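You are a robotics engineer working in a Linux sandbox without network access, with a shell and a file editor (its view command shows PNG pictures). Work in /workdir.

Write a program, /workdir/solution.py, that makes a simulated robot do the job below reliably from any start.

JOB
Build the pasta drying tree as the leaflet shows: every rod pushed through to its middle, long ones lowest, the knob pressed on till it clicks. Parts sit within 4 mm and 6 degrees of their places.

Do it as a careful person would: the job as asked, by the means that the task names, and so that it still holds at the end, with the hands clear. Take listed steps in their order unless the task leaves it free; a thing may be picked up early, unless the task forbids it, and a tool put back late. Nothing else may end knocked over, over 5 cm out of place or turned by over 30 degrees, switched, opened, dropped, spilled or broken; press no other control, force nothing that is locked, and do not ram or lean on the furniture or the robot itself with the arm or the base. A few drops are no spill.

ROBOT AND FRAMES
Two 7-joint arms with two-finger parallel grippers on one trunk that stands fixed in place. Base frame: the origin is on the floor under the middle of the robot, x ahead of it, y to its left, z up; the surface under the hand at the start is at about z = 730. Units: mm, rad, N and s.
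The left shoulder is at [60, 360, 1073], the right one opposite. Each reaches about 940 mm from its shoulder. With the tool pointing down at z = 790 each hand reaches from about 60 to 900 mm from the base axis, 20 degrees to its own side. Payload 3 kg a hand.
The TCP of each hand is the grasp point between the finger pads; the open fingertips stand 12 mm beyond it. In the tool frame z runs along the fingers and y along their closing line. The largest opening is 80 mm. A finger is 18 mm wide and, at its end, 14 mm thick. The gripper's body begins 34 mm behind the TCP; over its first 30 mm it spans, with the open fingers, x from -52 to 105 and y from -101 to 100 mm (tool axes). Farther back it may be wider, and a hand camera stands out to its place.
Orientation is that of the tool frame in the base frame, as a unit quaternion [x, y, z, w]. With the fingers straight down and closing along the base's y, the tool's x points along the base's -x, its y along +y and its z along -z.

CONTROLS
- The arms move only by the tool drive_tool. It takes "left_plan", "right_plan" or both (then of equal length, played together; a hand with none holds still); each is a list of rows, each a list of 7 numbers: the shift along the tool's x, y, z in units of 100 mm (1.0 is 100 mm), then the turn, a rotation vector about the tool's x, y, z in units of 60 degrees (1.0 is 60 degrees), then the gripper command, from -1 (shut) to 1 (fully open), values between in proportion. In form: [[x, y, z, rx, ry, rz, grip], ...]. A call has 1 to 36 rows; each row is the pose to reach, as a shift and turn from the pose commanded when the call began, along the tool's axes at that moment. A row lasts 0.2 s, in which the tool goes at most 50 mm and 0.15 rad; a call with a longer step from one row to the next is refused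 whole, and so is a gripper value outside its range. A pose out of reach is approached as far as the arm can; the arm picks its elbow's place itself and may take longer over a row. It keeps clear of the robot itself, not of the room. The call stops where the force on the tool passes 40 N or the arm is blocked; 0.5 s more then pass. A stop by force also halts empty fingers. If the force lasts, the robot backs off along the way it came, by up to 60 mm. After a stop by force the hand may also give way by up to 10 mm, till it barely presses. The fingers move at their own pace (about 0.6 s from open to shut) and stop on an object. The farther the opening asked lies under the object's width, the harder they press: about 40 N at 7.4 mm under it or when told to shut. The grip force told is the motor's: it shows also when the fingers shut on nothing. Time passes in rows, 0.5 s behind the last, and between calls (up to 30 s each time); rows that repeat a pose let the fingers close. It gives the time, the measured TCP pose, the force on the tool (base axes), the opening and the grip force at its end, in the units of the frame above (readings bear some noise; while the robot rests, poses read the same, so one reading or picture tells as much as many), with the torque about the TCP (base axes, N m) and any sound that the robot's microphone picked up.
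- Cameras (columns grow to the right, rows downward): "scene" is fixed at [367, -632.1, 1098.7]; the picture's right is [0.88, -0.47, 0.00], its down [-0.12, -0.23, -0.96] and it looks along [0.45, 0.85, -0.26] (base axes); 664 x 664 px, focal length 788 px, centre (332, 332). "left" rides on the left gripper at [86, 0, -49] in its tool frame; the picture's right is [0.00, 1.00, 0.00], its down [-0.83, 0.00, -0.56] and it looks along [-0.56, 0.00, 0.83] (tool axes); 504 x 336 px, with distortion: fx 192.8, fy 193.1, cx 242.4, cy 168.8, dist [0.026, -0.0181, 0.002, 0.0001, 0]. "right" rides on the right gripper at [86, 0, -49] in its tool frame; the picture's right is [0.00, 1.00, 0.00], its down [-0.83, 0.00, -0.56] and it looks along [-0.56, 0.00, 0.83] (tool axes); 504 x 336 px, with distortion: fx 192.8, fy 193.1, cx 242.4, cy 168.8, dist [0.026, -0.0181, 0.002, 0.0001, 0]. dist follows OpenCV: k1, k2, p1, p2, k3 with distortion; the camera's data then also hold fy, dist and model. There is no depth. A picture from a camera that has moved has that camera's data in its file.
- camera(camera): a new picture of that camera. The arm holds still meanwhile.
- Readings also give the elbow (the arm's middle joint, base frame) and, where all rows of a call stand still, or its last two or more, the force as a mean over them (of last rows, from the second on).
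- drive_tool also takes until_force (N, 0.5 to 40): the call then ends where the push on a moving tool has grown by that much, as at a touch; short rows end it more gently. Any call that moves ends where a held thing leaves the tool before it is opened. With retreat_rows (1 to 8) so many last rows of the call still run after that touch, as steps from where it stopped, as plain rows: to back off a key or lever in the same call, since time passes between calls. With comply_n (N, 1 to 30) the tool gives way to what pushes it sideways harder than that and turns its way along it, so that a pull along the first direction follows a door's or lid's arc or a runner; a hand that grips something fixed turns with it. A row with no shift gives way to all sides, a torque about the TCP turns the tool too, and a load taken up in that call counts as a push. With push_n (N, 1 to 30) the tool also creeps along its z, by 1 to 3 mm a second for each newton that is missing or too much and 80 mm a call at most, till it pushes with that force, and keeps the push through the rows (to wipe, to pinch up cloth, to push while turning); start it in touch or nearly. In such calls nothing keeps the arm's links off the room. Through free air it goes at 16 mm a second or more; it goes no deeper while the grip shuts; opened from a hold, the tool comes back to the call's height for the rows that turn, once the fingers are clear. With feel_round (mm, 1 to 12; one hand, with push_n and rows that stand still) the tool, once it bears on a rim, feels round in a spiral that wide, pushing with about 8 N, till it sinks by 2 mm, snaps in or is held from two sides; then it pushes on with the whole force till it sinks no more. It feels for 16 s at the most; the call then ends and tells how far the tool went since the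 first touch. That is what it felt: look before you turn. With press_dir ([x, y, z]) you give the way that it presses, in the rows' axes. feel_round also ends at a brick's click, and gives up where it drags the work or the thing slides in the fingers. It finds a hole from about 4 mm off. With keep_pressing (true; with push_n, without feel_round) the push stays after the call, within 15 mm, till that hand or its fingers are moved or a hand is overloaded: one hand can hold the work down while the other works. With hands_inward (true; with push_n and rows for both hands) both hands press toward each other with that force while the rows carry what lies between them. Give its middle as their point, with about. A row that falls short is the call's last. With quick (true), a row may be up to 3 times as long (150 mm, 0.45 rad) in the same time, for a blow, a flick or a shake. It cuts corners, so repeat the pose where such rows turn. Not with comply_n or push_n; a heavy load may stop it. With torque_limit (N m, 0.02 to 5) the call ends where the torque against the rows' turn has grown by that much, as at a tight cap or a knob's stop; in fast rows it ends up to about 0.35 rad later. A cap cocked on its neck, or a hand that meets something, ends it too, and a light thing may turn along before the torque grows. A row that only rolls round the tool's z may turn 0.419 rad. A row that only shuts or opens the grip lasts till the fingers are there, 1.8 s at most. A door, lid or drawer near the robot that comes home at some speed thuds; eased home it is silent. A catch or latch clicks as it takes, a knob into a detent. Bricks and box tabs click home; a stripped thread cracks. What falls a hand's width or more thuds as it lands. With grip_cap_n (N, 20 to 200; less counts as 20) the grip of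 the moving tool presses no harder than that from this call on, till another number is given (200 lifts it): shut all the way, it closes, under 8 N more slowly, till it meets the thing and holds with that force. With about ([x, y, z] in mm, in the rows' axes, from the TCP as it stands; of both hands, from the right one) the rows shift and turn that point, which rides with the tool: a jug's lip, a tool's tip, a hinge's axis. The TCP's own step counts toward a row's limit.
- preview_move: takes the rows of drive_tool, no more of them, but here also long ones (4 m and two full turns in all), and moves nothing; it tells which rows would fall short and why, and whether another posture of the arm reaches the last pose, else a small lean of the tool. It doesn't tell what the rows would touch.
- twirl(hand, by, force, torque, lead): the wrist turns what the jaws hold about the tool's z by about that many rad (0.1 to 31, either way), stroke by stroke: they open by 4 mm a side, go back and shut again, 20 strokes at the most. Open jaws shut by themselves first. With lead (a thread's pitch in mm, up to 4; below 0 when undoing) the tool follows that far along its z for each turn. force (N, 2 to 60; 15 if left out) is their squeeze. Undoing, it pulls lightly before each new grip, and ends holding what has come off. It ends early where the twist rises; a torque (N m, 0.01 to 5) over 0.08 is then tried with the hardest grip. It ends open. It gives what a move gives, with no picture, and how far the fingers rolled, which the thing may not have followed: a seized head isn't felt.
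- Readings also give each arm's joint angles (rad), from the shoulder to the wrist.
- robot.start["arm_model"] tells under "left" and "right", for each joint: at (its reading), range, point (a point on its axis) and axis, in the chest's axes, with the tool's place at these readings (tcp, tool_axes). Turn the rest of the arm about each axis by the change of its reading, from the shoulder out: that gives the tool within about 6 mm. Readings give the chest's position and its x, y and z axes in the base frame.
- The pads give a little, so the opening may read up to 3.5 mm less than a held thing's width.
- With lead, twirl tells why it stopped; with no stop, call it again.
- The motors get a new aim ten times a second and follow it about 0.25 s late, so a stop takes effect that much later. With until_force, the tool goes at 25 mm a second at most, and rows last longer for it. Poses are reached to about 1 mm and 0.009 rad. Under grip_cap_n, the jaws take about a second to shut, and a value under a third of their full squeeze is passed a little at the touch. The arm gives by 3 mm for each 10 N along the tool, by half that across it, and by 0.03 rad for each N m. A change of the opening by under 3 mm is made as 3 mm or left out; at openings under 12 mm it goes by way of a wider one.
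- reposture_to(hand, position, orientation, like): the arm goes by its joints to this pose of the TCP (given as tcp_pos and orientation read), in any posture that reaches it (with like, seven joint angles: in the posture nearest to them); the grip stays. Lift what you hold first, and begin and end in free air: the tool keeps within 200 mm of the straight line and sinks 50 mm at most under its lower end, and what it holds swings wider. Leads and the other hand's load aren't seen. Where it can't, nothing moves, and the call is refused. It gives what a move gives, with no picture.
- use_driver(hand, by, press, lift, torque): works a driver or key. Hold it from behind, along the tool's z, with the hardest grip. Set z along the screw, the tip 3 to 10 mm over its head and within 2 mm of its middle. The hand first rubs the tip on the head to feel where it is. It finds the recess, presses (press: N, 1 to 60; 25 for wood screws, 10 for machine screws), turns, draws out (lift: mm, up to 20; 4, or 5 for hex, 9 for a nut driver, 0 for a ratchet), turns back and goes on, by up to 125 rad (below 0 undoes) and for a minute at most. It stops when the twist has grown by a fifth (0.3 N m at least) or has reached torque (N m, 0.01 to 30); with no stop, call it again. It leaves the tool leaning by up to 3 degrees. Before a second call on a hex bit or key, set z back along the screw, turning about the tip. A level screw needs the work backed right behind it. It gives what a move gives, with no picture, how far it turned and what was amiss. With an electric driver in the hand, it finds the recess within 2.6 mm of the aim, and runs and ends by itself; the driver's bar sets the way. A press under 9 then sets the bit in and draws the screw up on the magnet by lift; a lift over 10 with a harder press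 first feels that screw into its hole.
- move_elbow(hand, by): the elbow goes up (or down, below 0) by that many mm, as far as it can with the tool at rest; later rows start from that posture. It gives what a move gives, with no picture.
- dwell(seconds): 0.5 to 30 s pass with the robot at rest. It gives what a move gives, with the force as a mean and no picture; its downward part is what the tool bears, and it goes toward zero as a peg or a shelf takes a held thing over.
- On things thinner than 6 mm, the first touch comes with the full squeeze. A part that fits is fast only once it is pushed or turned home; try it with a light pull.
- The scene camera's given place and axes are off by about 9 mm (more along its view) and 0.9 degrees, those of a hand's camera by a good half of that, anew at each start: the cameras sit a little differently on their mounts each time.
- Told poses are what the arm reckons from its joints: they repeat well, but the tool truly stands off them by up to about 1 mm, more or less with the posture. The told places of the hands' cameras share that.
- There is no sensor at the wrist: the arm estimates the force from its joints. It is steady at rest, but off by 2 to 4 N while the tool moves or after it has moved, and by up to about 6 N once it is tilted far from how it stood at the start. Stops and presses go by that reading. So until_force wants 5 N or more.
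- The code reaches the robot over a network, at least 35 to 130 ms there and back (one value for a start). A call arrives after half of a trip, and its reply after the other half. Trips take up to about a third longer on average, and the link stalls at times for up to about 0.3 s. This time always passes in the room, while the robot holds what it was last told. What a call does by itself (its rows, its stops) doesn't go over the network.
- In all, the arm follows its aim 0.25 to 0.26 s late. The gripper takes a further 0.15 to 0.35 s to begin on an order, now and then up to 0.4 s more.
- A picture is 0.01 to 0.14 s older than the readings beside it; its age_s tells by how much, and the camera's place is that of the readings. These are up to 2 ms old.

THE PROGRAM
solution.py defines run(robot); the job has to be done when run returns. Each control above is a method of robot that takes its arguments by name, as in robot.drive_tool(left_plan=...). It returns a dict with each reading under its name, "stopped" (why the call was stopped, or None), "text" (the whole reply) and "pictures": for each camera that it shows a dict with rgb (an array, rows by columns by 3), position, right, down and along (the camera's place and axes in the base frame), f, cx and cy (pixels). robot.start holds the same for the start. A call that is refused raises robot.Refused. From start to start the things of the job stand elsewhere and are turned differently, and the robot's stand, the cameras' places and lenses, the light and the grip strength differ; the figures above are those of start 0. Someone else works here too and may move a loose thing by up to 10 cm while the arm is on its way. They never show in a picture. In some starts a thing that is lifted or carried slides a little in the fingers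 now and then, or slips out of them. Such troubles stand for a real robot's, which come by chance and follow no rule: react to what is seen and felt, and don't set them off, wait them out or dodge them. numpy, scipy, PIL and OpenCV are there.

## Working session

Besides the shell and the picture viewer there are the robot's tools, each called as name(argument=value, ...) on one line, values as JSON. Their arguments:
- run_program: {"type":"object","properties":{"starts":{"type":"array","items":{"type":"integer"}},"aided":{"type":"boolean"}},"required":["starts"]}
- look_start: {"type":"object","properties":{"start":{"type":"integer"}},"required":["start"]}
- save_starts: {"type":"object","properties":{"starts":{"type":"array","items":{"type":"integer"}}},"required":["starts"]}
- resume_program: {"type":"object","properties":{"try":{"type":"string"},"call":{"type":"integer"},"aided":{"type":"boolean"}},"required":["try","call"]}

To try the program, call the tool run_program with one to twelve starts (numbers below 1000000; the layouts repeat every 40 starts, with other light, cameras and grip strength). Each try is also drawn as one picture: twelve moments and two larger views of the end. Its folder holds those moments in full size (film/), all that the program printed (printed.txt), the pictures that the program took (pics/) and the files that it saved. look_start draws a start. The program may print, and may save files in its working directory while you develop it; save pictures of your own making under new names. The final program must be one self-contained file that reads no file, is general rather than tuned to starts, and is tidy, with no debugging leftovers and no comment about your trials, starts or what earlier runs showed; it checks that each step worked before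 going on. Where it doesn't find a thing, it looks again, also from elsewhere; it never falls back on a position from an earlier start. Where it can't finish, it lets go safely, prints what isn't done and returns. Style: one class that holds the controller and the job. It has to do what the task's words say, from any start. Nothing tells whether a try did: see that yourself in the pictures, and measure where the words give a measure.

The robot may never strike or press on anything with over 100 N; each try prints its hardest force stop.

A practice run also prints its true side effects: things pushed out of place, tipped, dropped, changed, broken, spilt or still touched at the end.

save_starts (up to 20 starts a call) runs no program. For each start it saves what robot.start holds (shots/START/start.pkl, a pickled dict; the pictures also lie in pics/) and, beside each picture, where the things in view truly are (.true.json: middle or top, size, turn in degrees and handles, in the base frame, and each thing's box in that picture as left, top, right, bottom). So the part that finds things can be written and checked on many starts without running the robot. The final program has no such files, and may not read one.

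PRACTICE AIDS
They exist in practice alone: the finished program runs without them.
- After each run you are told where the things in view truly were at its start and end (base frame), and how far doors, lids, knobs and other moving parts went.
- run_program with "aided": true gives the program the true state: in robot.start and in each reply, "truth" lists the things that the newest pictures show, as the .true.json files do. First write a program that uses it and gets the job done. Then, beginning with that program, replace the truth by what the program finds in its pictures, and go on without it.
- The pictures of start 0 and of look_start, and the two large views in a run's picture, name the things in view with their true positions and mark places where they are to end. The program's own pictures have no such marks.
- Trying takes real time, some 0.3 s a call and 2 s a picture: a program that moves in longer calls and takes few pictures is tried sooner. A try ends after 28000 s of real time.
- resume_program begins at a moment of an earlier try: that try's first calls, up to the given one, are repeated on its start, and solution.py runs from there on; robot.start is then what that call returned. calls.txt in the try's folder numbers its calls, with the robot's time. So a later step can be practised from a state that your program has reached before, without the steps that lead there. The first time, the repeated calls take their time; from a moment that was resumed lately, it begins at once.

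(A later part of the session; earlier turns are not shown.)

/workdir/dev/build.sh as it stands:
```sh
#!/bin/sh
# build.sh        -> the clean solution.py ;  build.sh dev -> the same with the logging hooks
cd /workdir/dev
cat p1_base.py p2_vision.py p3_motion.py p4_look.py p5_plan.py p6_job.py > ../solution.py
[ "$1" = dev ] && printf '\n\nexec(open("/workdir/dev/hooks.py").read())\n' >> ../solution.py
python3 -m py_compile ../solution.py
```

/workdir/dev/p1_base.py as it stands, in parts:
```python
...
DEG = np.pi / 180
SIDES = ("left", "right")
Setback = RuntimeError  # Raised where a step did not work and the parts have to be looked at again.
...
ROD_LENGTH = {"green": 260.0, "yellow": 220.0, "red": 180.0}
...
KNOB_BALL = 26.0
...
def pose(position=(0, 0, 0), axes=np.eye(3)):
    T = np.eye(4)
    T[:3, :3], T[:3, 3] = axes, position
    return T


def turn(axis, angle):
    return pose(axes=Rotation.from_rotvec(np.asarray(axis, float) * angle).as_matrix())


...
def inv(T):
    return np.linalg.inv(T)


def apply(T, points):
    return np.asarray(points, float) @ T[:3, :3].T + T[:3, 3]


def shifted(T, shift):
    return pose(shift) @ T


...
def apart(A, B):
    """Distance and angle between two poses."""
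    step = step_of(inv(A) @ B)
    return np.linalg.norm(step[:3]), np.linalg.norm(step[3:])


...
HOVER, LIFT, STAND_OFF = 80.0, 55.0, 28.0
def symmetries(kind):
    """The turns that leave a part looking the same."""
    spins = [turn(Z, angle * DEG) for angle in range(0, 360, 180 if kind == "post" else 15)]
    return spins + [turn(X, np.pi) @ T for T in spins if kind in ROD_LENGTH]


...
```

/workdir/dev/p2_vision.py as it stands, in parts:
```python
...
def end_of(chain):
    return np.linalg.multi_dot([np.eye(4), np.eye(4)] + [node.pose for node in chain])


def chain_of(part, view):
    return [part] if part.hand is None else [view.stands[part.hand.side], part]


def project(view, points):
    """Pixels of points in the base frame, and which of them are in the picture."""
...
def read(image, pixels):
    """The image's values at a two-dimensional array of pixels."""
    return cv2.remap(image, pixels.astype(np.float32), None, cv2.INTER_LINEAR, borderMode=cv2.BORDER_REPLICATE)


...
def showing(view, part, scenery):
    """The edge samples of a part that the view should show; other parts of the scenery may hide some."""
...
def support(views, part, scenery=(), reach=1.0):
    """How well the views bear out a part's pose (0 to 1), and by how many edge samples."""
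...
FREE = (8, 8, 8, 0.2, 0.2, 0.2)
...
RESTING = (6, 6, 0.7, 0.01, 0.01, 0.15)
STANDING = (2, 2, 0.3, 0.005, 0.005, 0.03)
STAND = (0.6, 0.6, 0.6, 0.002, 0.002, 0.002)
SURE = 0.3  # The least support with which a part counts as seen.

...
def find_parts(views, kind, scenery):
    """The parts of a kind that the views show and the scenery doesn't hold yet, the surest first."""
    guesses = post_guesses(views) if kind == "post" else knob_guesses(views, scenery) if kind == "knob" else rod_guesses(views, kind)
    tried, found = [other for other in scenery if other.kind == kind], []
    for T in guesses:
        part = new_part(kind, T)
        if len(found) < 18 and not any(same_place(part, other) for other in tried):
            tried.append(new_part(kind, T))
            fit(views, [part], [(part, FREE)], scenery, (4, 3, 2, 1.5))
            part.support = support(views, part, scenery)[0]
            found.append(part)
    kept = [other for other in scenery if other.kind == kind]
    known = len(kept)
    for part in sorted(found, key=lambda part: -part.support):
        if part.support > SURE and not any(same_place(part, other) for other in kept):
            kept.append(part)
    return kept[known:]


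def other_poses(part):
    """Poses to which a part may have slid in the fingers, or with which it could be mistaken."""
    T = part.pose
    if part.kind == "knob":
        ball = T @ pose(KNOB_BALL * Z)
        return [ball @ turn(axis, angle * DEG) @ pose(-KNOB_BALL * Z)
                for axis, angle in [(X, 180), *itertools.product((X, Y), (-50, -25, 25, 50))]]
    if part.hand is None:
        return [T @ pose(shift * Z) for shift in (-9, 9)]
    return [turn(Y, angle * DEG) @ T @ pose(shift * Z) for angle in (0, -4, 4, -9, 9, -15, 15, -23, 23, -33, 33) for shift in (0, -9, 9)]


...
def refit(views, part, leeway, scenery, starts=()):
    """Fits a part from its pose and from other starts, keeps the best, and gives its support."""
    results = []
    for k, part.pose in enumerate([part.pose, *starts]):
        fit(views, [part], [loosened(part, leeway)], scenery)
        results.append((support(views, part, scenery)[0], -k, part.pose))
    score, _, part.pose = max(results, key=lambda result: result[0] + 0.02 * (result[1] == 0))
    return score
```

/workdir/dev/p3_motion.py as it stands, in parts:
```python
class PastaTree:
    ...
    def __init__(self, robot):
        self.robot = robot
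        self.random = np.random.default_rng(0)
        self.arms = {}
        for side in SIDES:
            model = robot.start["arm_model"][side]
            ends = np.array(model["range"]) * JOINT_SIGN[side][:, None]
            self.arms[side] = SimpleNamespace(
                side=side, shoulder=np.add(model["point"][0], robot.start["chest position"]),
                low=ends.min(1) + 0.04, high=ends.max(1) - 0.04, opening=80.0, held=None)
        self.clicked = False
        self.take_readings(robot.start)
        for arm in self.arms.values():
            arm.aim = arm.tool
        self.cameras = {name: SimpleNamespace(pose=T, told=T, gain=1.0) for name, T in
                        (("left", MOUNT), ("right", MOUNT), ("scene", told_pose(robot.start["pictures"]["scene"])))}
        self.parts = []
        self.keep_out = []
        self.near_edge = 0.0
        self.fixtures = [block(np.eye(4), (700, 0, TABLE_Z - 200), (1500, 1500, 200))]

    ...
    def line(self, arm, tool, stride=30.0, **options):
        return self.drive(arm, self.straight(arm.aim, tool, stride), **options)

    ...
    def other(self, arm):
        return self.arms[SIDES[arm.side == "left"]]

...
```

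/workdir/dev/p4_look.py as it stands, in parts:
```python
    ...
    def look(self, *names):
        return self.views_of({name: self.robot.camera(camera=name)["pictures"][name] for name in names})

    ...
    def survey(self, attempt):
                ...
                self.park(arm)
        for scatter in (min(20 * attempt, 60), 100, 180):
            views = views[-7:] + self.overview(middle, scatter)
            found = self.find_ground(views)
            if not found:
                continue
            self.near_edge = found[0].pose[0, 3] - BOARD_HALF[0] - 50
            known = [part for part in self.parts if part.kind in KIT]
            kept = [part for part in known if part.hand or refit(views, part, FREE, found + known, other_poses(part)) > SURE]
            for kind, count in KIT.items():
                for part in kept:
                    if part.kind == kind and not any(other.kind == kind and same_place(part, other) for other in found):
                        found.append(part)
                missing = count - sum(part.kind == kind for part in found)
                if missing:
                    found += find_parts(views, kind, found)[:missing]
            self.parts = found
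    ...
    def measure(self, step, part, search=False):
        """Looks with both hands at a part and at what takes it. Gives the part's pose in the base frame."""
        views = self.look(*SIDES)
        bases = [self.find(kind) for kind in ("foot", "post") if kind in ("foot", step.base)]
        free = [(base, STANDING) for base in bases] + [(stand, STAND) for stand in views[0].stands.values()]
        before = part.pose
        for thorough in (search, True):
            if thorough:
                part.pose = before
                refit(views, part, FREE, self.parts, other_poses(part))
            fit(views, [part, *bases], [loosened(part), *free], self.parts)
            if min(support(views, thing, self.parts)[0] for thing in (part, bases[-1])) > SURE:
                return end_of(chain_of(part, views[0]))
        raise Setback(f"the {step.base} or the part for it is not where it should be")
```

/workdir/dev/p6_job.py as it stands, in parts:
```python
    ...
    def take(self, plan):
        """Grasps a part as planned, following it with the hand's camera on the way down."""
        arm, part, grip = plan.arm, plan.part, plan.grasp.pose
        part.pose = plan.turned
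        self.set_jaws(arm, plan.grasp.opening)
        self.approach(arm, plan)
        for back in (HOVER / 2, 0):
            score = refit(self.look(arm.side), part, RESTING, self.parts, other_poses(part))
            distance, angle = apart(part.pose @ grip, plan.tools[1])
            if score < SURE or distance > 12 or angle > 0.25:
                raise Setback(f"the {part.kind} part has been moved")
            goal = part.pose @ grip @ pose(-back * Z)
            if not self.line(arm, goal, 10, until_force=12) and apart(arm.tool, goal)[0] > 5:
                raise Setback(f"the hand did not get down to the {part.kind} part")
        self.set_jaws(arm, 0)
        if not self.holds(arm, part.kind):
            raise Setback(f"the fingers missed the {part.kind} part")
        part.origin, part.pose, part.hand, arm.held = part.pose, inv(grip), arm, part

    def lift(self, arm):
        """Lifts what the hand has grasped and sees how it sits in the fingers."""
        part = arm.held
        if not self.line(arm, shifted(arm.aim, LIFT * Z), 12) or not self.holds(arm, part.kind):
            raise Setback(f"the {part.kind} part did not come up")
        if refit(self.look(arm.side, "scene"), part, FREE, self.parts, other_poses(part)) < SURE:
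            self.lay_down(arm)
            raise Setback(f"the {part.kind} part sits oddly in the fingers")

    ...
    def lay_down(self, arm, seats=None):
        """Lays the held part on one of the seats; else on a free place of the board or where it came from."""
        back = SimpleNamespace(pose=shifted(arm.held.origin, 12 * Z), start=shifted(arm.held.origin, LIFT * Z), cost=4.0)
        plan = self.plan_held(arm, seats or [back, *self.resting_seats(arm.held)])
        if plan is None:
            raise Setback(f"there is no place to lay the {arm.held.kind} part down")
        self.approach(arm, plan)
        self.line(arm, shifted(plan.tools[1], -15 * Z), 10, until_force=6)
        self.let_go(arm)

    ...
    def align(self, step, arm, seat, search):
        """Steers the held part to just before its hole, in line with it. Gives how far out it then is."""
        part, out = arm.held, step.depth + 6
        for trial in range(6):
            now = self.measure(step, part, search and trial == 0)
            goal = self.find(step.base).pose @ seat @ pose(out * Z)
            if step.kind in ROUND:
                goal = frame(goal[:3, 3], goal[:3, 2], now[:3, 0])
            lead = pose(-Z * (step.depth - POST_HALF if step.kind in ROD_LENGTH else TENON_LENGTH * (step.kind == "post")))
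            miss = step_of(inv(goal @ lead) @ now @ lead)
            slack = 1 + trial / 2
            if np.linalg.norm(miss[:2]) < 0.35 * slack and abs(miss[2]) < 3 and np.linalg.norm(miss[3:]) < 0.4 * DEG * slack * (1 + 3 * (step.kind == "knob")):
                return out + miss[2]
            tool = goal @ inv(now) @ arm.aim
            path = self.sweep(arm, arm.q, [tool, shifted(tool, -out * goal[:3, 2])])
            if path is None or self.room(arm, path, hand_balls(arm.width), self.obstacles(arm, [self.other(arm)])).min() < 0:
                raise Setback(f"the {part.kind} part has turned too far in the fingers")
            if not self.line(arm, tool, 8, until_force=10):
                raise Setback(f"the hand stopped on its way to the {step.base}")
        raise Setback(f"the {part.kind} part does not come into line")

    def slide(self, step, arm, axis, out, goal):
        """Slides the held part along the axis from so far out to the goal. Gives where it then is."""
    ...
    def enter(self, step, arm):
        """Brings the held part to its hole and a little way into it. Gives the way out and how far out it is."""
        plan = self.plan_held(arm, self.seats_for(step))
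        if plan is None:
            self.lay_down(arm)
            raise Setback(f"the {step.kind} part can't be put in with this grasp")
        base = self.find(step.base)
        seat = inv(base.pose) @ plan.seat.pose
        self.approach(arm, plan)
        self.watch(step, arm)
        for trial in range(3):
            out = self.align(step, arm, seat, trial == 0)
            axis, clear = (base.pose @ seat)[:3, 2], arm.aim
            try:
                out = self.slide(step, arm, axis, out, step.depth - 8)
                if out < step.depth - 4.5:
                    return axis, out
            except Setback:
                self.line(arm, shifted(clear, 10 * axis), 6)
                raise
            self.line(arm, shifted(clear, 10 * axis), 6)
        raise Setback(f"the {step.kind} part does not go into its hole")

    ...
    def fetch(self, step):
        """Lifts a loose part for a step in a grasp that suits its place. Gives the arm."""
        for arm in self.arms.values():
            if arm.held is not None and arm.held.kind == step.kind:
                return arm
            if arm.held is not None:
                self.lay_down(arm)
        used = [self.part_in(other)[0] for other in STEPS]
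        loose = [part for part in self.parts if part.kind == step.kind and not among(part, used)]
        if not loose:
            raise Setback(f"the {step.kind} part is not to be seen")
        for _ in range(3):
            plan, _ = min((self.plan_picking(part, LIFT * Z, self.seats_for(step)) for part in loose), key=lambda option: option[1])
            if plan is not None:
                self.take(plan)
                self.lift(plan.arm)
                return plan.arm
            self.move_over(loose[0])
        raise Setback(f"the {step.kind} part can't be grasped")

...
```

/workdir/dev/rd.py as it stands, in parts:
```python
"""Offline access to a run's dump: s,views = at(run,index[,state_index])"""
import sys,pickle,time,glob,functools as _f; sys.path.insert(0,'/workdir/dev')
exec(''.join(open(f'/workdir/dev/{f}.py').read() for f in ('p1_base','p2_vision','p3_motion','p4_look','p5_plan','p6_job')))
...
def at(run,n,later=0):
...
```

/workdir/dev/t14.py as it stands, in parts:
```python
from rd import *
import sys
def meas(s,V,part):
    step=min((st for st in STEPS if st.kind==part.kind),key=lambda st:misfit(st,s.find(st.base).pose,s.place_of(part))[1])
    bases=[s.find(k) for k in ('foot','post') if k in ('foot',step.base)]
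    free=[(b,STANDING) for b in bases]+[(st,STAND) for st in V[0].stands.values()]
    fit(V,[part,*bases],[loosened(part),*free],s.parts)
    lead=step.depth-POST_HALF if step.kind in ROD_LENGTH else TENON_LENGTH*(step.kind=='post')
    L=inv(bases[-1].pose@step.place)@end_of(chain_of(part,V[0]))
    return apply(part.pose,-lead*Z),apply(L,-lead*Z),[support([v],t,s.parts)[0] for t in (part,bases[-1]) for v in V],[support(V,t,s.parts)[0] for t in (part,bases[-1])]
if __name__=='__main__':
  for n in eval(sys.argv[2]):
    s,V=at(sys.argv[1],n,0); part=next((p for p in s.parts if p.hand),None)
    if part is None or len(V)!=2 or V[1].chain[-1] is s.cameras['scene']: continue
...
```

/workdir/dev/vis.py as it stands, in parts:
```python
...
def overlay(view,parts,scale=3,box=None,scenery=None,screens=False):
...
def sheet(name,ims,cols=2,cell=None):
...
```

```bash
cd /workdir/dev && python3 - <<'E'
import re
def sub(p,*pairs):
    t=open(p).read()
    for a,b in pairs:
        assert a in t,(p,a)
        t=t.replace(a,b)
    open(p,'w').write(t)
sub('p2_vision.py',
('SURE = 0.3  # The least support with which a part counts as seen.','''# The least support with which a part counts as found, and as seen where it is expected.
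FOUND = {"knob": 0.22, **dict.fromkeys(("foot", "post", *ROD_LENGTH), 0.32)}
SEEN = {kind: 0.8 * level for kind, level in FOUND.items()}'''),
('part.support > SURE','part.support > FOUND[kind]'),
('STANDING = (2, 2, 0.3, 0.005, 0.005, 0.03)','STANDING = {"foot": (2, 2, 0.3, 0.003, 0.003, 0.02), "post": (2, 2, 0.4, 0.01, 0.01, 0.01)}'))
sub('p4_look.py',
('other_poses(part)) > SURE]','other_poses(part)) > FOUND[part.kind]]'),
('''        free = [(base, STANDING) for base in bases]''','''        square = min(bases[0].pose @ symmetries("post"), key=lambda T: apart(T, bases[-1].pose)[1])
        bases[-1].pose = pose(bases[-1].pose[:3, 3], square[:3, :3])
        free = [(base, STANDING[base.kind]) for base in bases]'''),
('if min(support(views, thing, self.parts)[0] for thing in (part, bases[-1])) > SURE:','if all(support(views, thing, self.parts)[0] > SEEN[thing.kind] for thing in (part, bases[-1])):'))
sub('p5_plan.py')
sub('p6_job.py',
('score < SURE or','score < SEEN[part.kind] or'),
('other_poses(part)) < SURE:','other_poses(part)) < SEEN[part.kind]:'),
('LIFT * Z), cost=4.0)','LIFT * Z), cost=0.0)'),
('''            slack = 1 + trial / 2
            if np.linalg.norm(miss[:2]) < 0.35 * slack and abs(miss[2]) < 3 and np.linalg.norm(miss[3:]) < 0.4 * DEG * slack * (1 + 3 * (step.kind == "knob")):
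''','''            slack = 0.5 + 0.3 * trial
            aside, askew = np.linalg.norm(miss[:2]), np.linalg.norm(miss[3:]) / (4 if step.kind == "knob" else 1)
            if aside < slack and askew < slack * DEG and abs(miss[2]) < 3:
'''),
('''                out = self.slide(step, arm, axis, out, step.depth - 8)
''','''                out = self.slide(step, arm, axis, out, step.depth - 8)
                if step.depth - 4.5 < out < step.depth - 2:  # The post gives within its play before a rod slides.
                    out = self.slide(step, arm, axis, out, out - 6)
'''))
E
sed -i 's/(b,STANDING)/(b,STANDING[b.kind])/' t14.py; ./build.sh dev; python3 t14.py 021 "[*range(33,41),*range(59,70)]"
```

```text
33 green [-203.96   -0.37   57.32] [-4.89  4.39 43.98] [0.58 0.38 0.46 0.35] [0.51 0.47]
34 green [-204.3    -0.3    57.41] [-0.88 -1.39 22.1 ] [0.55 0.42 0.46 0.43] [0.51 0.49]
35 green [-203.75   -0.4    57.54] [ 0.11  0.56 22.32] [0.56 0.41 0.46 0.45] [0.51 0.5 ]
36 green [-203.86   -0.42   57.98] [0.28 0.92 7.47] [0.53 0.44 0.45 0.48] [0.51 0.5 ]
37 green [-205.45   -0.54   58.46] [  0.2    0.11 -44.44] [0.43 0.45 0.51 0.31] [0.46 0.52]
38 green [-204.74   -0.28   58.23] [ -0.02  -0.23 -93.56] [0.44 0.42 0.5  0.32] [0.45 0.5 ]
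39 green [-203.23   -0.74   57.34] [  -0.25   -1.58 -128.59] [0.41 0.4  0.52 0.39] [0.43 0.53]
40 green [-203.35   -0.7    57.44] [   0.24   -2.58 -130.4 ] [0.41 0.39 0.51 0.4 ] [0.43 0.52]
59 yellow [-183.2    -0.55   53.01] [-0.63 -0.63 21.93] [0.45 0.47 0.49 0.41] [0.49 0.5 ]
60 yellow [-183.31   -0.6    53.24] [ 0.25  1.94 22.74] [0.47 0.45 0.49 0.47] [0.49 0.51]
61 yellow [-183.2    -0.53   52.95] [-0.84 -0.64 21.96] [0.45 0.45 0.49 0.41] [0.48 0.5 ]
62 yellow [-183.14   -0.5    52.92] [-0.33 -0.41 12.05] [0.42 0.48 0.36 0.4 ] [0.48 0.39]
63 yellow [-183.47   -0.36   52.94] [-0.01 -1.11 31.99] [0.42 0.47 0.46 0.41] [0.48 0.48]
64 yellow [-183.44   -0.4    53.2 ] [-0.1   1.19 22.13] [0.46 0.45 0.48 0.46] [0.48 0.5 ]
65 yellow [-183.36   -0.39   52.95] [-0.47 -0.07 21.7 ] [0.44 0.47 0.48 0.4 ] [0.48 0.49]
66 yellow [-183.06   -0.4    52.74] [-0.51 -0.63 12.47] [0.44 0.45 0.47 0.43] [0.47 0.49]
67 yellow [-183.61   -0.26   52.9 ] [ 0.08 -1.08 31.92] [0.42 0.47 0.46 0.42] [0.48 0.47]
68 yellow [-183.39   -0.31   53.  ] [-0.35 -0.01 22.15] [0.44 0.48 0.47 0.41] [0.49 0.48]
69 yellow [-183.52   -0.22   52.65] [-0.38 -0.12  7.9 ] [0.42 0.48 0.47 0.39] [0.48 0.47]
```

run_program(starts=[76], aided=true)

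```text
start 76: the program ran to its end; ended at 1026 s after 637 calls; force stops 0; side effects: none; picture: runs/022_start76/film.png
truly, at the start (base frame, mm): marble foot middle [727.0, 211.0, 757.0], turned -86.0 degrees; drying tree post middle [718.0, 567.0, 758.0], turned 83.0 degrees; long drying rod middle [748.0, -64.0, 759.0], turned 4.0 degrees; long drying rod middle [739.0, 56.0, 759.0], turned 4.0 degrees; medium drying rod middle [754.0, -143.0, 759.0], turned 4.0 degrees; medium drying rod middle [745.0, -24.0, 759.0], turned 4.0 degrees; short drying rod middle [742.0, 16.0, 759.0], turned 4.0 degrees; short drying rod middle [751.0, -103.0, 759.0], turned 4.0 degrees; top knob middle [618.0, 176.0, 757.0], turned -154.0 degrees; black work board middle [728.0, 201.0, 746.0], turned -86.0 degrees
truly, at the end (base frame, mm): marble foot middle [727.0, 211.0, 757.0], turned -86.0 degrees; drying tree post middle [727.0, 210.0, 871.0], turned 94.0 degrees; long drying rod middle [727.0, 211.0, 873.0], turned 4.0 degrees; long drying rod middle [727.0, 211.0, 851.0], turned -86.0 degrees; medium drying rod middle [727.0, 211.0, 917.0], turned 4.0 degrees; medium drying rod middle [727.0, 210.0, 895.0], turned -86.0 degrees; short drying rod middle [729.0, 211.0, 961.0], turned -175.0 degrees; short drying rod middle [727.0, 210.0, 939.0], turned 95.0 degrees; top knob middle [727.0, 210.0, 1003.0], turned -164.0 degrees
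Setback: the red part sits oddly in the fingers; looking again.
Setback: the red part sits oddly in the fingers; looking again.
Setback: the red part sits oddly in the fingers; looking again.
Setback: the red part sits oddly in the fingers; looking again.
Setback: the red part sits oddly in the fingers; looking again.
Setback: the knob part has been moved; looking again.
Setback: the knob part has been moved; looking again.
The drying tree is built.
```

```bash
cd /workdir && cut -c1-150 runs/022_start76/log.txt | grep -E "SETBACK|refit.*s=0.[0-2]|knob|drive|pressed|LAY" | head -60; sed -n '/DO the knob/,$p' runs/022_start76/log.txt | tail -22 | cut -c1-260
```

```text
  85.7 plan knob right at28 tilt30 cam+1 lean0 op49 c5.4 2s at [610.1 173.8 760.3]
 316.8  refit#66 red held s=0.20 n=69 moved [ 0.7 -0.1  2.2] [-0.   1.3 -0. ]
 316.8 LAY DOWN
 322.6  drive left False stopped in row 6 (left hand): the force on the tool changed by as much as was asked; the c [] F [ 1.9 -2.1  1. ] left 4.8 w 9
 326.0 SETBACK the red part sits oddly in the fingers ['do', 'fetch', 'lift']
 369.7  refit#73 knob  s=0.34 n=182 moved [-0.2  5.6  4.1] [2.5 6.6 0.1]
 433.9  refit#85 red held s=0.22 n=81 moved [23.6  0.2  4.3] [ -0.1 -14.9  -0. ]
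 433.9 LAY DOWN
 454.3  drive left False stopped in row 8 (left hand): the force on the tool changed by as much as was asked; the c [] F [ 2.2 -1.4  0.1] left 7.7 w 9
 457.5 SETBACK the red part sits oddly in the fingers ['do', 'fetch', 'lift']
 497.4  refit#92 knob  s=0.31 n=193 moved [ 0.3 -0.3  1.4] [ 1.9 -2.9 -0. ]
 524.9  refit#95 red held s=0.25 n=117 moved [-1.3  0.2 -2.7] [-0.1  0.1 -0. ]
 524.9 LAY DOWN
 531.1  drive left False stopped in row 6 (left hand): the force on the tool changed by as much as was asked; the c [] F [ 1.3 -2.2  0.7] left 2.5 w 9
 534.1 SETBACK the red part sits oddly in the fingers ['do', 'fetch', 'lift']
 581.8  refit#102 knob  s=0.33 n=194 moved [ 0.1 -0.1  0.7] [0.1 0.7 0. ]
 609.0  refit#105 red held s=0.25 n=113 moved [-0.6  0.4 -3.3] [-0.  -0.2  0. ]
 609.0 LAY DOWN
 615.0  drive left False stopped in row 6 (left hand): the force on the tool changed by as much as was asked; the c [] F [ 1.7 -2.3  1.1] left 1.8 w 9
 618.2 SETBACK the red part sits oddly in the fingers ['do', 'fetch', 'lift']
 663.3  refit#112 knob  s=0.34 n=170 moved [-0.2  0.4 -0.3] [-1.2 -0.7  0. ]
 690.3  refit#115 red held s=0.24 n=115 moved [-0.9  0.3 -2.8] [-0.  -0.1  0. ]
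 690.3 LAY DOWN
 696.9  drive left False stopped in row 7 (left hand): the force on the tool changed by as much as was asked; the c [] F [ 1.5 -0.8  0.2] left 3.1 w 9
 700.1 SETBACK the red part sits oddly in the fingers ['do', 'fetch', 'lift']
 744.2  refit#122 knob  s=0.33 n=165 moved [-0.1  0.2  0.4] [2.5 1.5 0. ]
 771.8  refit#125 red held s=0.27 n=114 moved [-0.9  0.1 -2.1] [-0.2  0.2 -0. ]
 797.1 DO the knob onto the post
 797.1 plan knob right at29 tilt40 cam+1 lean0 op49 c3.3 1s at [603.1 174.1 761.9]
 808.3  refit#134 knob  s=0.21 n=39 moved [-0.5 -1.2  5.4] [ 1.  -0.1 -0. ]
 810.7  refit#135 knob  s=0.30 n=59 moved [-19.4   0.8   3.2] [ 0.1 50.1 -0. ]
 810.7 SETBACK the knob part has been moved ['do', 'fetch', 'take']
 854.3  refit#142 knob  s=0.29 n=187 moved [18.7  0.4 10.1] [  0.  -49.7   0. ]
 854.3 DO the knob onto the post
 854.3 plan knob right at29 tilt40 cam+1 lean0 op49 c3.2 1s at [602.7 173.4 762. ]
 871.7  refit#143 knob  s=0.21 n=39 moved [-0.6 -0.5  6.9] [ 1.8 -0.1 -0. ]
 874.0  refit#144 knob  s=0.28 n=58 moved [-19.2   1.2   1.9] [ 0.4 50.1 -0.2]
 874.0 SETBACK the knob part has been moved ['do', 'fetch', 'take']
 918.4  refit#151 knob  s=0.30 n=187 moved [19.4 -1.   9.9] [ -3.  -51.6  -1.4]
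 918.4 DO the knob onto the post
 918.4 plan knob left at29 tilt60 cam-1 lean-0 op49 c3.6 1s at [601.4 173.2 760.5]
 941.2  refit#152 knob  s=0.29 n=54 moved [ 0.2 -3.4  0.3] [-3.2 -0.   0. ]
 943.7  refit#153 knob  s=0.36 n=50 moved [ 0.1  0.2 -0.2] [0.5 0.  0. ]
 949.6  refit#154 knob held s=0.42 n=49 moved [ 2.1 -0.3  0.1] [-0.2 -7.1  0. ]
 960.4  refit#155 knob held s=0.45 n=77 moved [-0.9  0.3  0.2] [1.9 1.2 0. ]
 968.0  drive left True None ['heard: snap'] F [ 3.3 -2.8 16.4] left 9.3 w 29.4 []
 854.3 SURVEY 12s [('foot', 726, 212, 772), ('leaflet', 987, 177, 730), ('post', 726, 211, 872), ('green', 727, 211, 852), ('green', 726, 211, 875), ('yellow', 726, 211, 919), ('yellow', 726, 211, 896), ('red', 728, 211, 963), ('red', 727, 211, 940), ('knob', 
 854.3 DO the knob onto the post
 854.3 plan knob right at29 tilt40 cam+1 lean0 op49 c3.2 1s at [602.7 173.4 762. ]
 871.7  refit#143 knob  s=0.21 n=39 moved [-0.6 -0.5  6.9] [ 1.8 -0.1 -0. ]
 874.0  refit#144 knob  s=0.28 n=58 moved [-19.2   1.2   1.9] [ 0.4 50.1 -0.2]
 874.0 SETBACK the knob part has been moved ['do', 'fetch', 'take']
 918.4  refit#151 knob  s=0.30 n=187 moved [19.4 -1.   9.9] [ -3.  -51.6  -1.4]
 918.4 SURVEY 12s [('foot', 726, 212, 772), ('leaflet', 987, 178, 730), ('post', 726, 210, 872), ('green', 727, 211, 852), ('green', 726, 211, 874), ('yellow', 726, 211, 919), ('yellow', 727, 211, 896), ('red', 729, 211, 963), ('red', 727, 211, 940), ('knob', 
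 918.4 DO the knob onto the post
 918.4 plan knob left at29 tilt60 cam-1 lean-0 op49 c3.6 1s at [601.4 173.2 760.5]
 941.2  refit#152 knob  s=0.29 n=54 moved [ 0.2 -3.4  0.3] [-3.2 -0.   0. ]
 943.7  refit#153 knob  s=0.36 n=50 moved [ 0.1  0.2 -0.2] [0.5 0.  0. ]
 948.0  took w 29.4 err [ 0.7 -1.8  0.3]
 949.6  refit#154 knob held s=0.42 n=49 moved [ 2.1 -0.3  0.1] [-0.2 -7.1  0. ]
 960.4  watch 0s cam [ 724.3   56.  1055.7] holder z [ 0.6  0.  -0.8]
 960.4  refit#155 knob held s=0.45 n=77 moved [-0.9  0.3  0.2] [1.9 1.2 0. ]
 960.4  meas#155 out=40.7 tip [-0.8  0.5] ang=2.38 s 0.46/49 0.44/30 0.44/92 0.46/129 base [727.1 210.7 983. ] F [ 2.9 -2.  -0.8]
 962.5  meas#156 out=18.1 tip [0.3 0. ] ang=0.69 s 0.48/47 0.50/30 0.40/88 0.49/118 base [727.2 210.9 982.8] F [ 2.9 -3.5 -1. ]
 964.0  meas#157 out=4.1 tip [0.2 0.1] ang=1.07 s 0.50/48 0.43/29 0.45/64 0.50/100 base [727.2 210.8 982.8] F [ 3.4 -3.7  0.8]
 968.0  drive left True None ['heard: snap'] F [ 3.3 -2.8 16.4] left 9.3 w 29.4 []
 972.7  meas#158 out=-0.7 tip [-0.2  0. ] ang=0.49 s 0.51/38 0.49/37 0.45/79 0.49/97 base [727.2 210.8 982.7] F 
1011.1 SURVEY 12s [('foot', 726, 212, 772), ('leaflet', 987, 178, 730), ('post', 726, 210, 872), ('green', 727, 211, 852), ('green', 726, 212, 876), ('yellow', 726, 211, 919), ('yellow', 726, 211, 896), ('red', 728, 211, 963), ('red', 727, 211, 940), ('knob', 
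```

```bash
cd /workdir/dev && cat > t16.py <<'E'
"""t16.py run kind later n n ... : crops round a kind of part (held one first) in every view"""
from rd import *
import sys
ims=[]
for n in map(int,sys.argv[4:]):
    s,V=at(sys.argv[1],n,int(sys.argv[3])); c=[p for p in s.parts if p.kind==sys.argv[2]]; part=max(c,key=lambda p:(p.hand is not None,support(V,p,s.parts)[1]))
    for v in V:
        e=showing(v,part,s.parts); T=end_of(chain_of(part,v))
        if not len(e): continue
        px=project(v,apply(T,e[:,:3]))[0]; c=(px.min(0)+px.max(0))/2; r=max(np.ptp(px,axis=0).max()/2+8,25); k=max(int(200/r),1)+1
        im=overlay(v,[part],k,scenery=s.parts); im=cv2.getRectSubPix(im,(int(2*r*k),int(2*r*k)),tuple(map(float,c*k)))
        im=cv2.resize(im,(390,390),interpolation=cv2.INTER_AREA); cv2.putText(im,'%d %.2f/%d'%(n,*support([v],part,s.parts)),(5,25),0,.7,(255,255,0),2); ims.append(im)
sheet(os.environ.get('O','m') if 'os' in dir() else 'm',ims,4)
E
sed -i 's/^import sys$/import sys,os/' t16.py; python3 t16.py 022 red 1 66 85 95 125; O=m2 python3 t16.py 022 knob 1 134 135 152 153 1 2 3 4 5 6
```

```text
Traceback (most recent call last):
  File "/workdir/dev/t16.py", line 6, in <module>
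    s,V=at(sys.argv[1],n,int(sys.argv[3])); c=[p for p in s.parts if p.kind==sys.argv[2]]; part=max(c,key=lambda p:(p.hand is not None,support(V,p,s.parts)[1]))
                                                                                                ~~~^^^^^^^^^^^^^^^^^^^^^^^^^^^^^^^^^^^^^^^^^^^^^^^^^^^^^^^^^^^^^
ValueError: max() iterable argument is empty
```

View /workdir/dev/v/m.png

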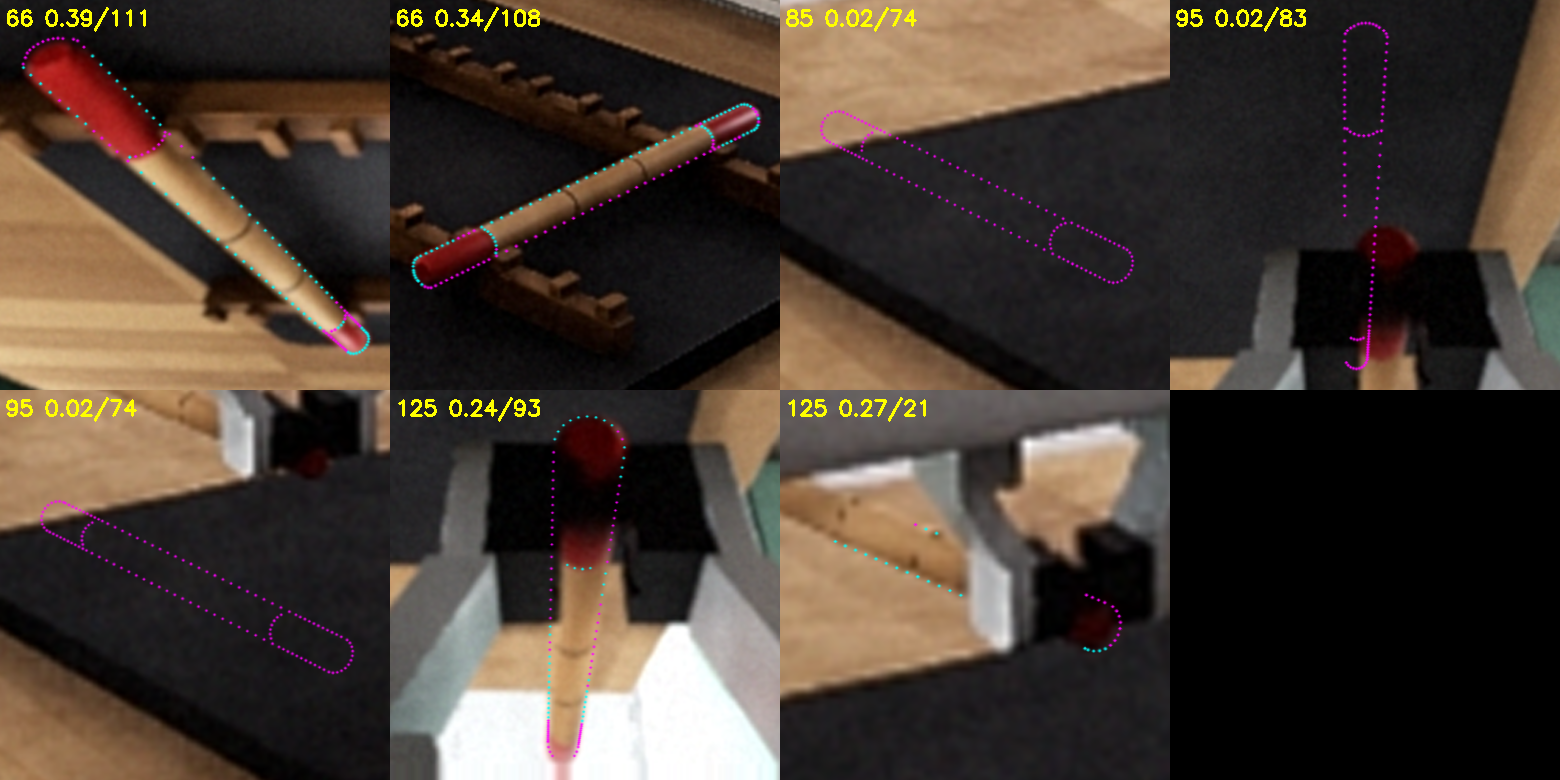

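```bash
cd /workdir/dev && O=m2 python3 t16.py 022 knob 1 133 134 135 152 153 127 128 129 130 131 132
```

```text
(no output)
```

View /workdir/dev/v/m2.png

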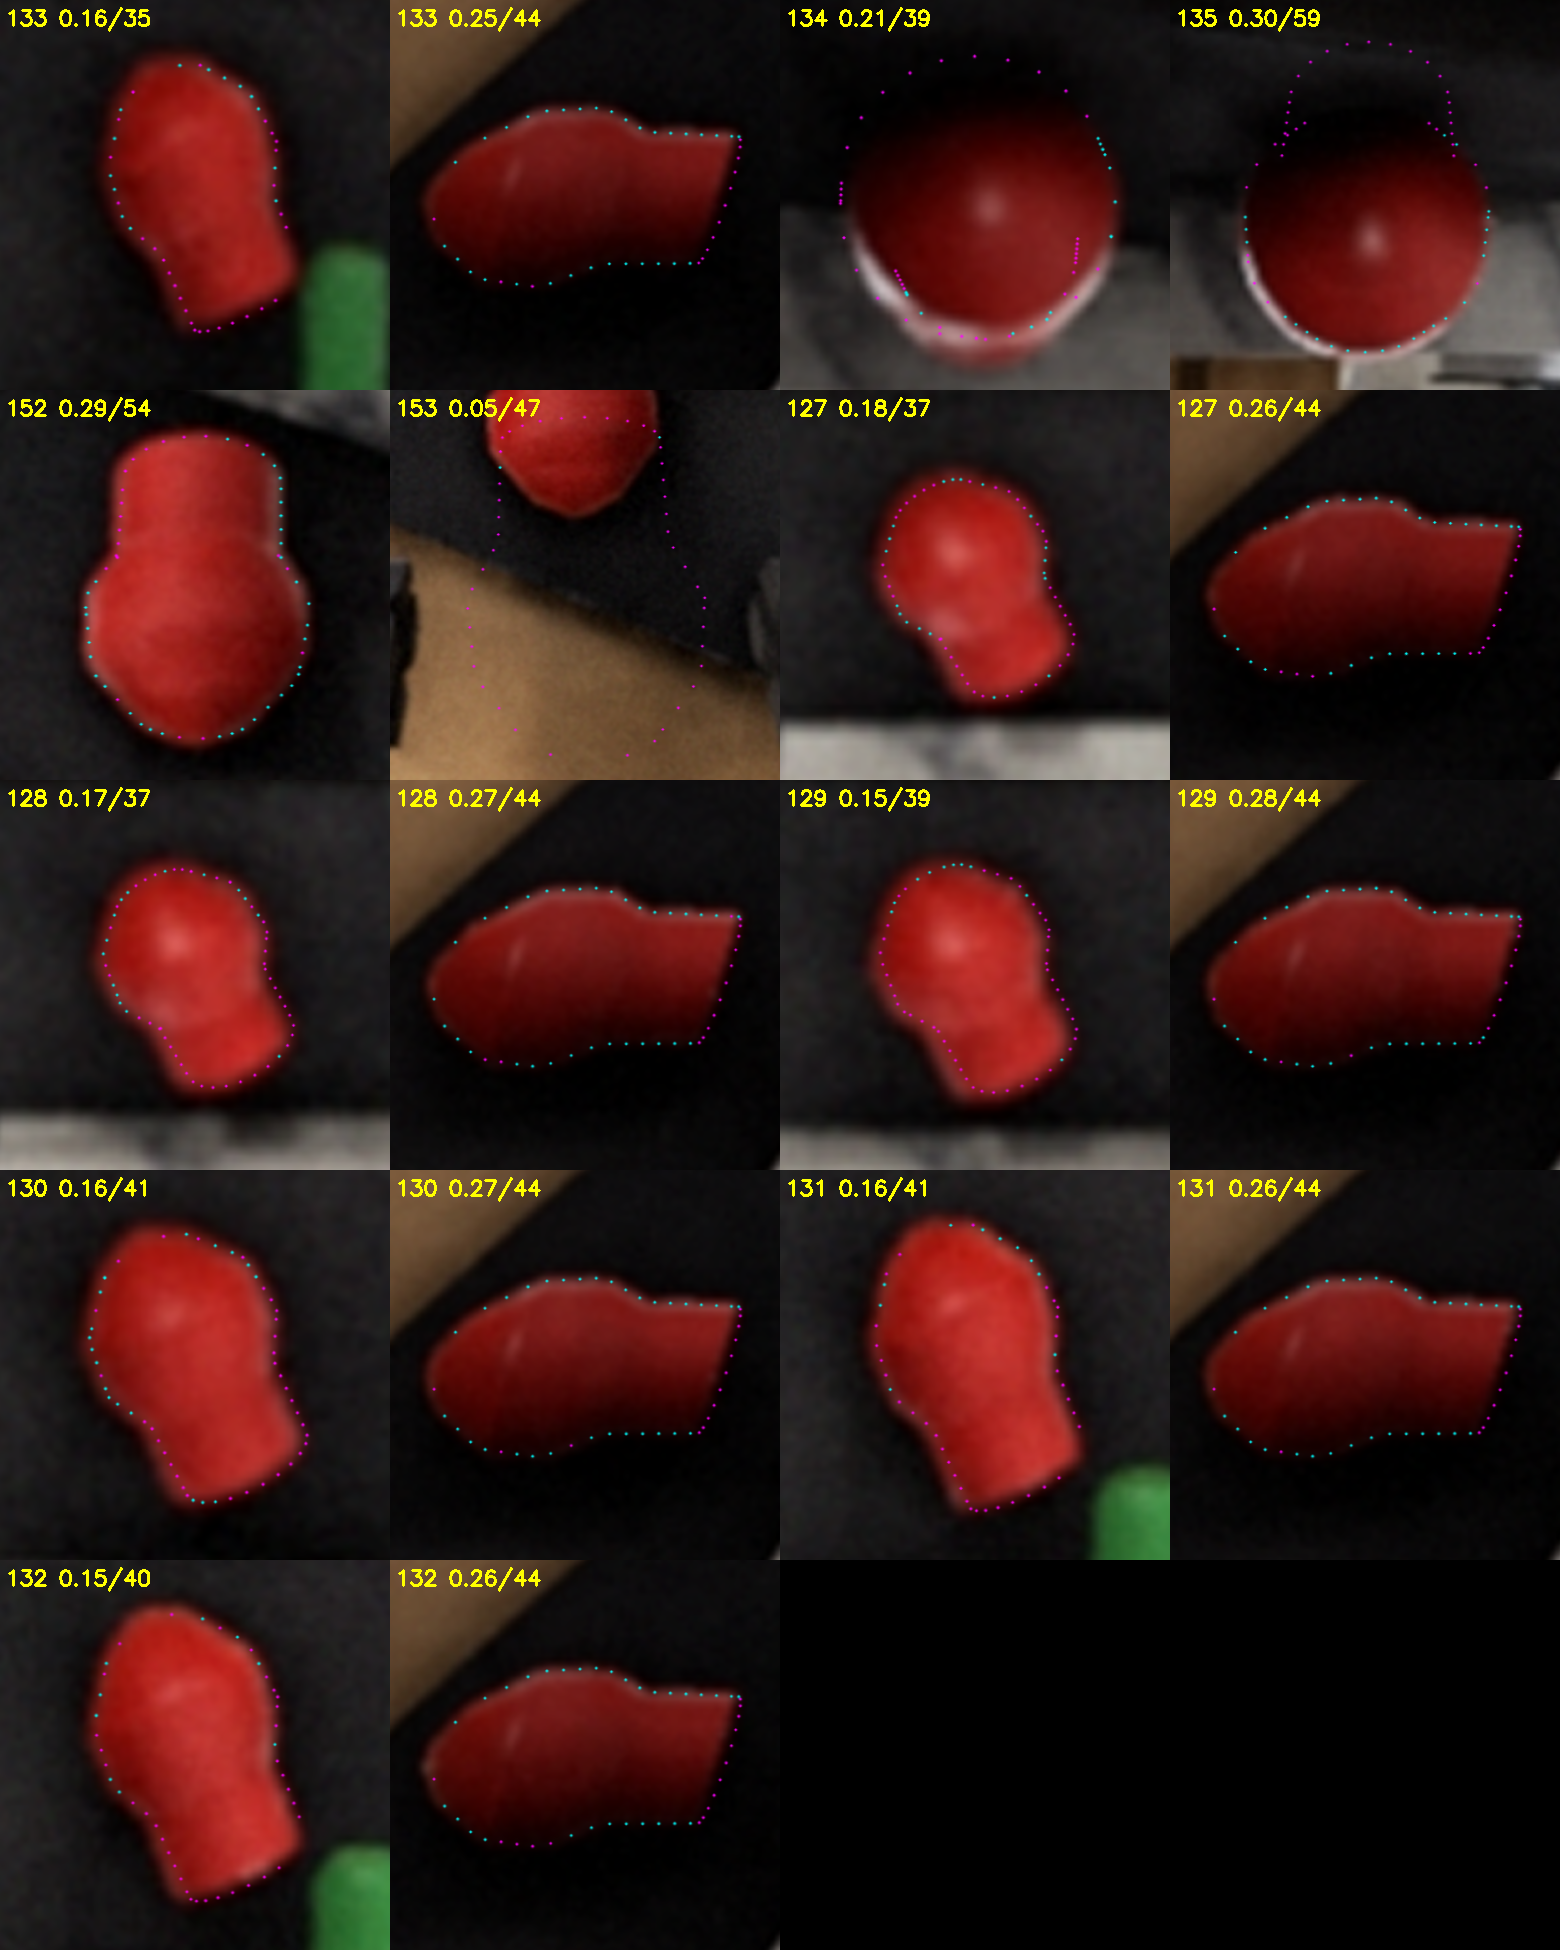

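```bash
cd /workdir/dev && grep -E "meas#(12[6-9]|13[0-3]) " ../runs/022_start76/log.txt | cut -c1-140; tail -1 ../runs/022_start76/log.txt | sed 's/.*)\] //'; python3 - <<'E'
def sub(p,*pairs):
    t=open(p).read()
    for a,b in pairs:
        assert a in t,(p,a)
        t=t.replace(a,b)
    open(p,'w').write(t)
open('ed.py','w').write('''def sub(p,*pairs):
    t=open('/workdir/dev/'+p).read()
    for a,b in pairs:
        assert a in t,(p,a)
        t=t.replace(a,b)
    open('/workdir/dev/'+p,'w').write(t)
''')
sub('p2_vision.py',
('''        ball = T @ pose(KNOB_BALL * Z)
        return [ball @ turn(axis, angle * DEG) @ pose(-KNOB_BALL * Z)
                for axis, angle in [(X, 180), *itertools.product((X, Y), (-50, -25, 25, 50))]]
''','''        ball = pose(apply(T, KNOB_BALL * Z))
        return [ball @ turn(Y if part.hand else Z, angle * DEG) @ inv(ball) @ T for angle in (-25, 25, -55, 55, -100, 100, 180)]
'''),
('0.02 * (result[1] == 0)','0.04 * (result[1] == 0)'))
sub('p6_job.py',
('''            score = refit(self.look(arm.side), part, RESTING, self.parts, other_poses(part))
''','''            views = self.look(arm.side, self.other(arm).side, "scene")
            score = max(refit(views, part, RESTING, self.parts, other_poses(part)), support(views[:1], part, self.parts)[0])
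'''),
('part.origin, part.pose, part.hand, arm.held = part.pose, inv(grip), arm, part',
 'part.pose, part.hand, arm.held, arm.origin, arm.tries = inv(grip), arm, part, arm.aim, 0'),
('''        part = arm.held
        if not self.line(arm, shifted(arm.aim, LIFT''','''        part, planned = arm.held, arm.held.pose
        if not self.line(arm, shifted(arm.aim, LIFT'''),
('''        if refit(self.look(arm.side, "scene"), part, FREE, self.parts, other_poses(part)) < SEEN[part.kind]:
            self.lay_down(arm)
            raise Setback(f"the {part.kind} part sits oddly in the fingers")
''','''        if refit(self.look(*SIDES, "scene"), part, FREE, self.parts, other_poses(part)) < FOUND[part.kind]:
            part.pose = planned
'''),
('''        """Lays the held part on one of the seats; else on a free place of the board or where it came from."""
        back = SimpleNamespace(pose=shifted(arm.held.origin, 12 * Z), start=shifted(arm.held.origin, LIFT * Z), cost=0.0)
''','''        """Lays the held part on one of the seats; else where it came from or on a free place of the board."""
        origin = arm.origin @ arm.held.pose
        back = SimpleNamespace(pose=shifted(origin, 12 * Z), start=shifted(origin, LIFT * Z), cost=0.0)
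'''),
('''            if arm.held is not None and arm.held.kind == step.kind:
                return arm
''','''            if arm.held is not None and arm.held.kind == step.kind and arm.tries < 2:
                arm.tries += 1
                return arm
'''))
sub('p3_motion.py',('opening=80.0, held=None)','opening=80.0, held=None, origin=None, tries=0)'))
E
./build.sh dev
```

```text
 780.6  meas#126 out=136.1 tip [1.1 2.2] ang=0.31 s 0.38/92 0.60/74 0.39/28 0.44/188 base [727.5 210.5 962.8] F [ 2.8 -2.7 -0.6]
 783.7  meas#127 out=111.9 tip [ 0.8 -0.5] ang=0.26 s 0.38/92 0.53/87 0.47/31 0.41/182 base [727.6 210.5 962.9] F [ 2.9 -3.1 -0.5]
 784.8  meas#128 out=112.0 tip [-0.2  0.7] ang=0.35 s 0.36/92 0.55/87 0.47/32 0.43/184 base [727.5 210.5 962.9] F [ 3.1 -3.1 -1. ]
 786.3  meas#129 out=97.9 tip [-0.2  0.9] ang=0.48 s 0.37/87 0.51/86 0.51/37 0.43/176 base [727.6 210.5 962.9] F [ 2.7 -3.4  0.2]
 789.2  meas#130 out=47.9 tip [-0.4  1. ] ang=0.38 s 0.35/73 0.49/43 0.49/43 0.45/176 base [727.7 210.6 962.9] F [ 1.7 -1.7  0.2]
 792.2  meas#131 out=2.1 tip [-0.7  1. ] ang=0.81 s 0.29/56 0.00/0 0.48/57 0.41/101 base [727.6 210.7 962.8] F [ 0.9 -2.3 -0.2]
 793.5  meas#132 out=0.4 tip [-1.1  1. ] ang=1.03 s 0.29/56 0.00/0 0.47/59 0.40/99 base [727.6 210.6 962.7] F [ 0.9 -1.9 -0.6]
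 797.1  meas#133 out=-1.8 tip [-0.3  0.8] ang=0.36 s 0.34/66 0.49/96 0.39/121 0.42/176 base [727.5 210.6 962.7] F 
[1.4, -0.9, -0.1, -1.0, 0.4, -0.5, -1.8, -0.6]
```

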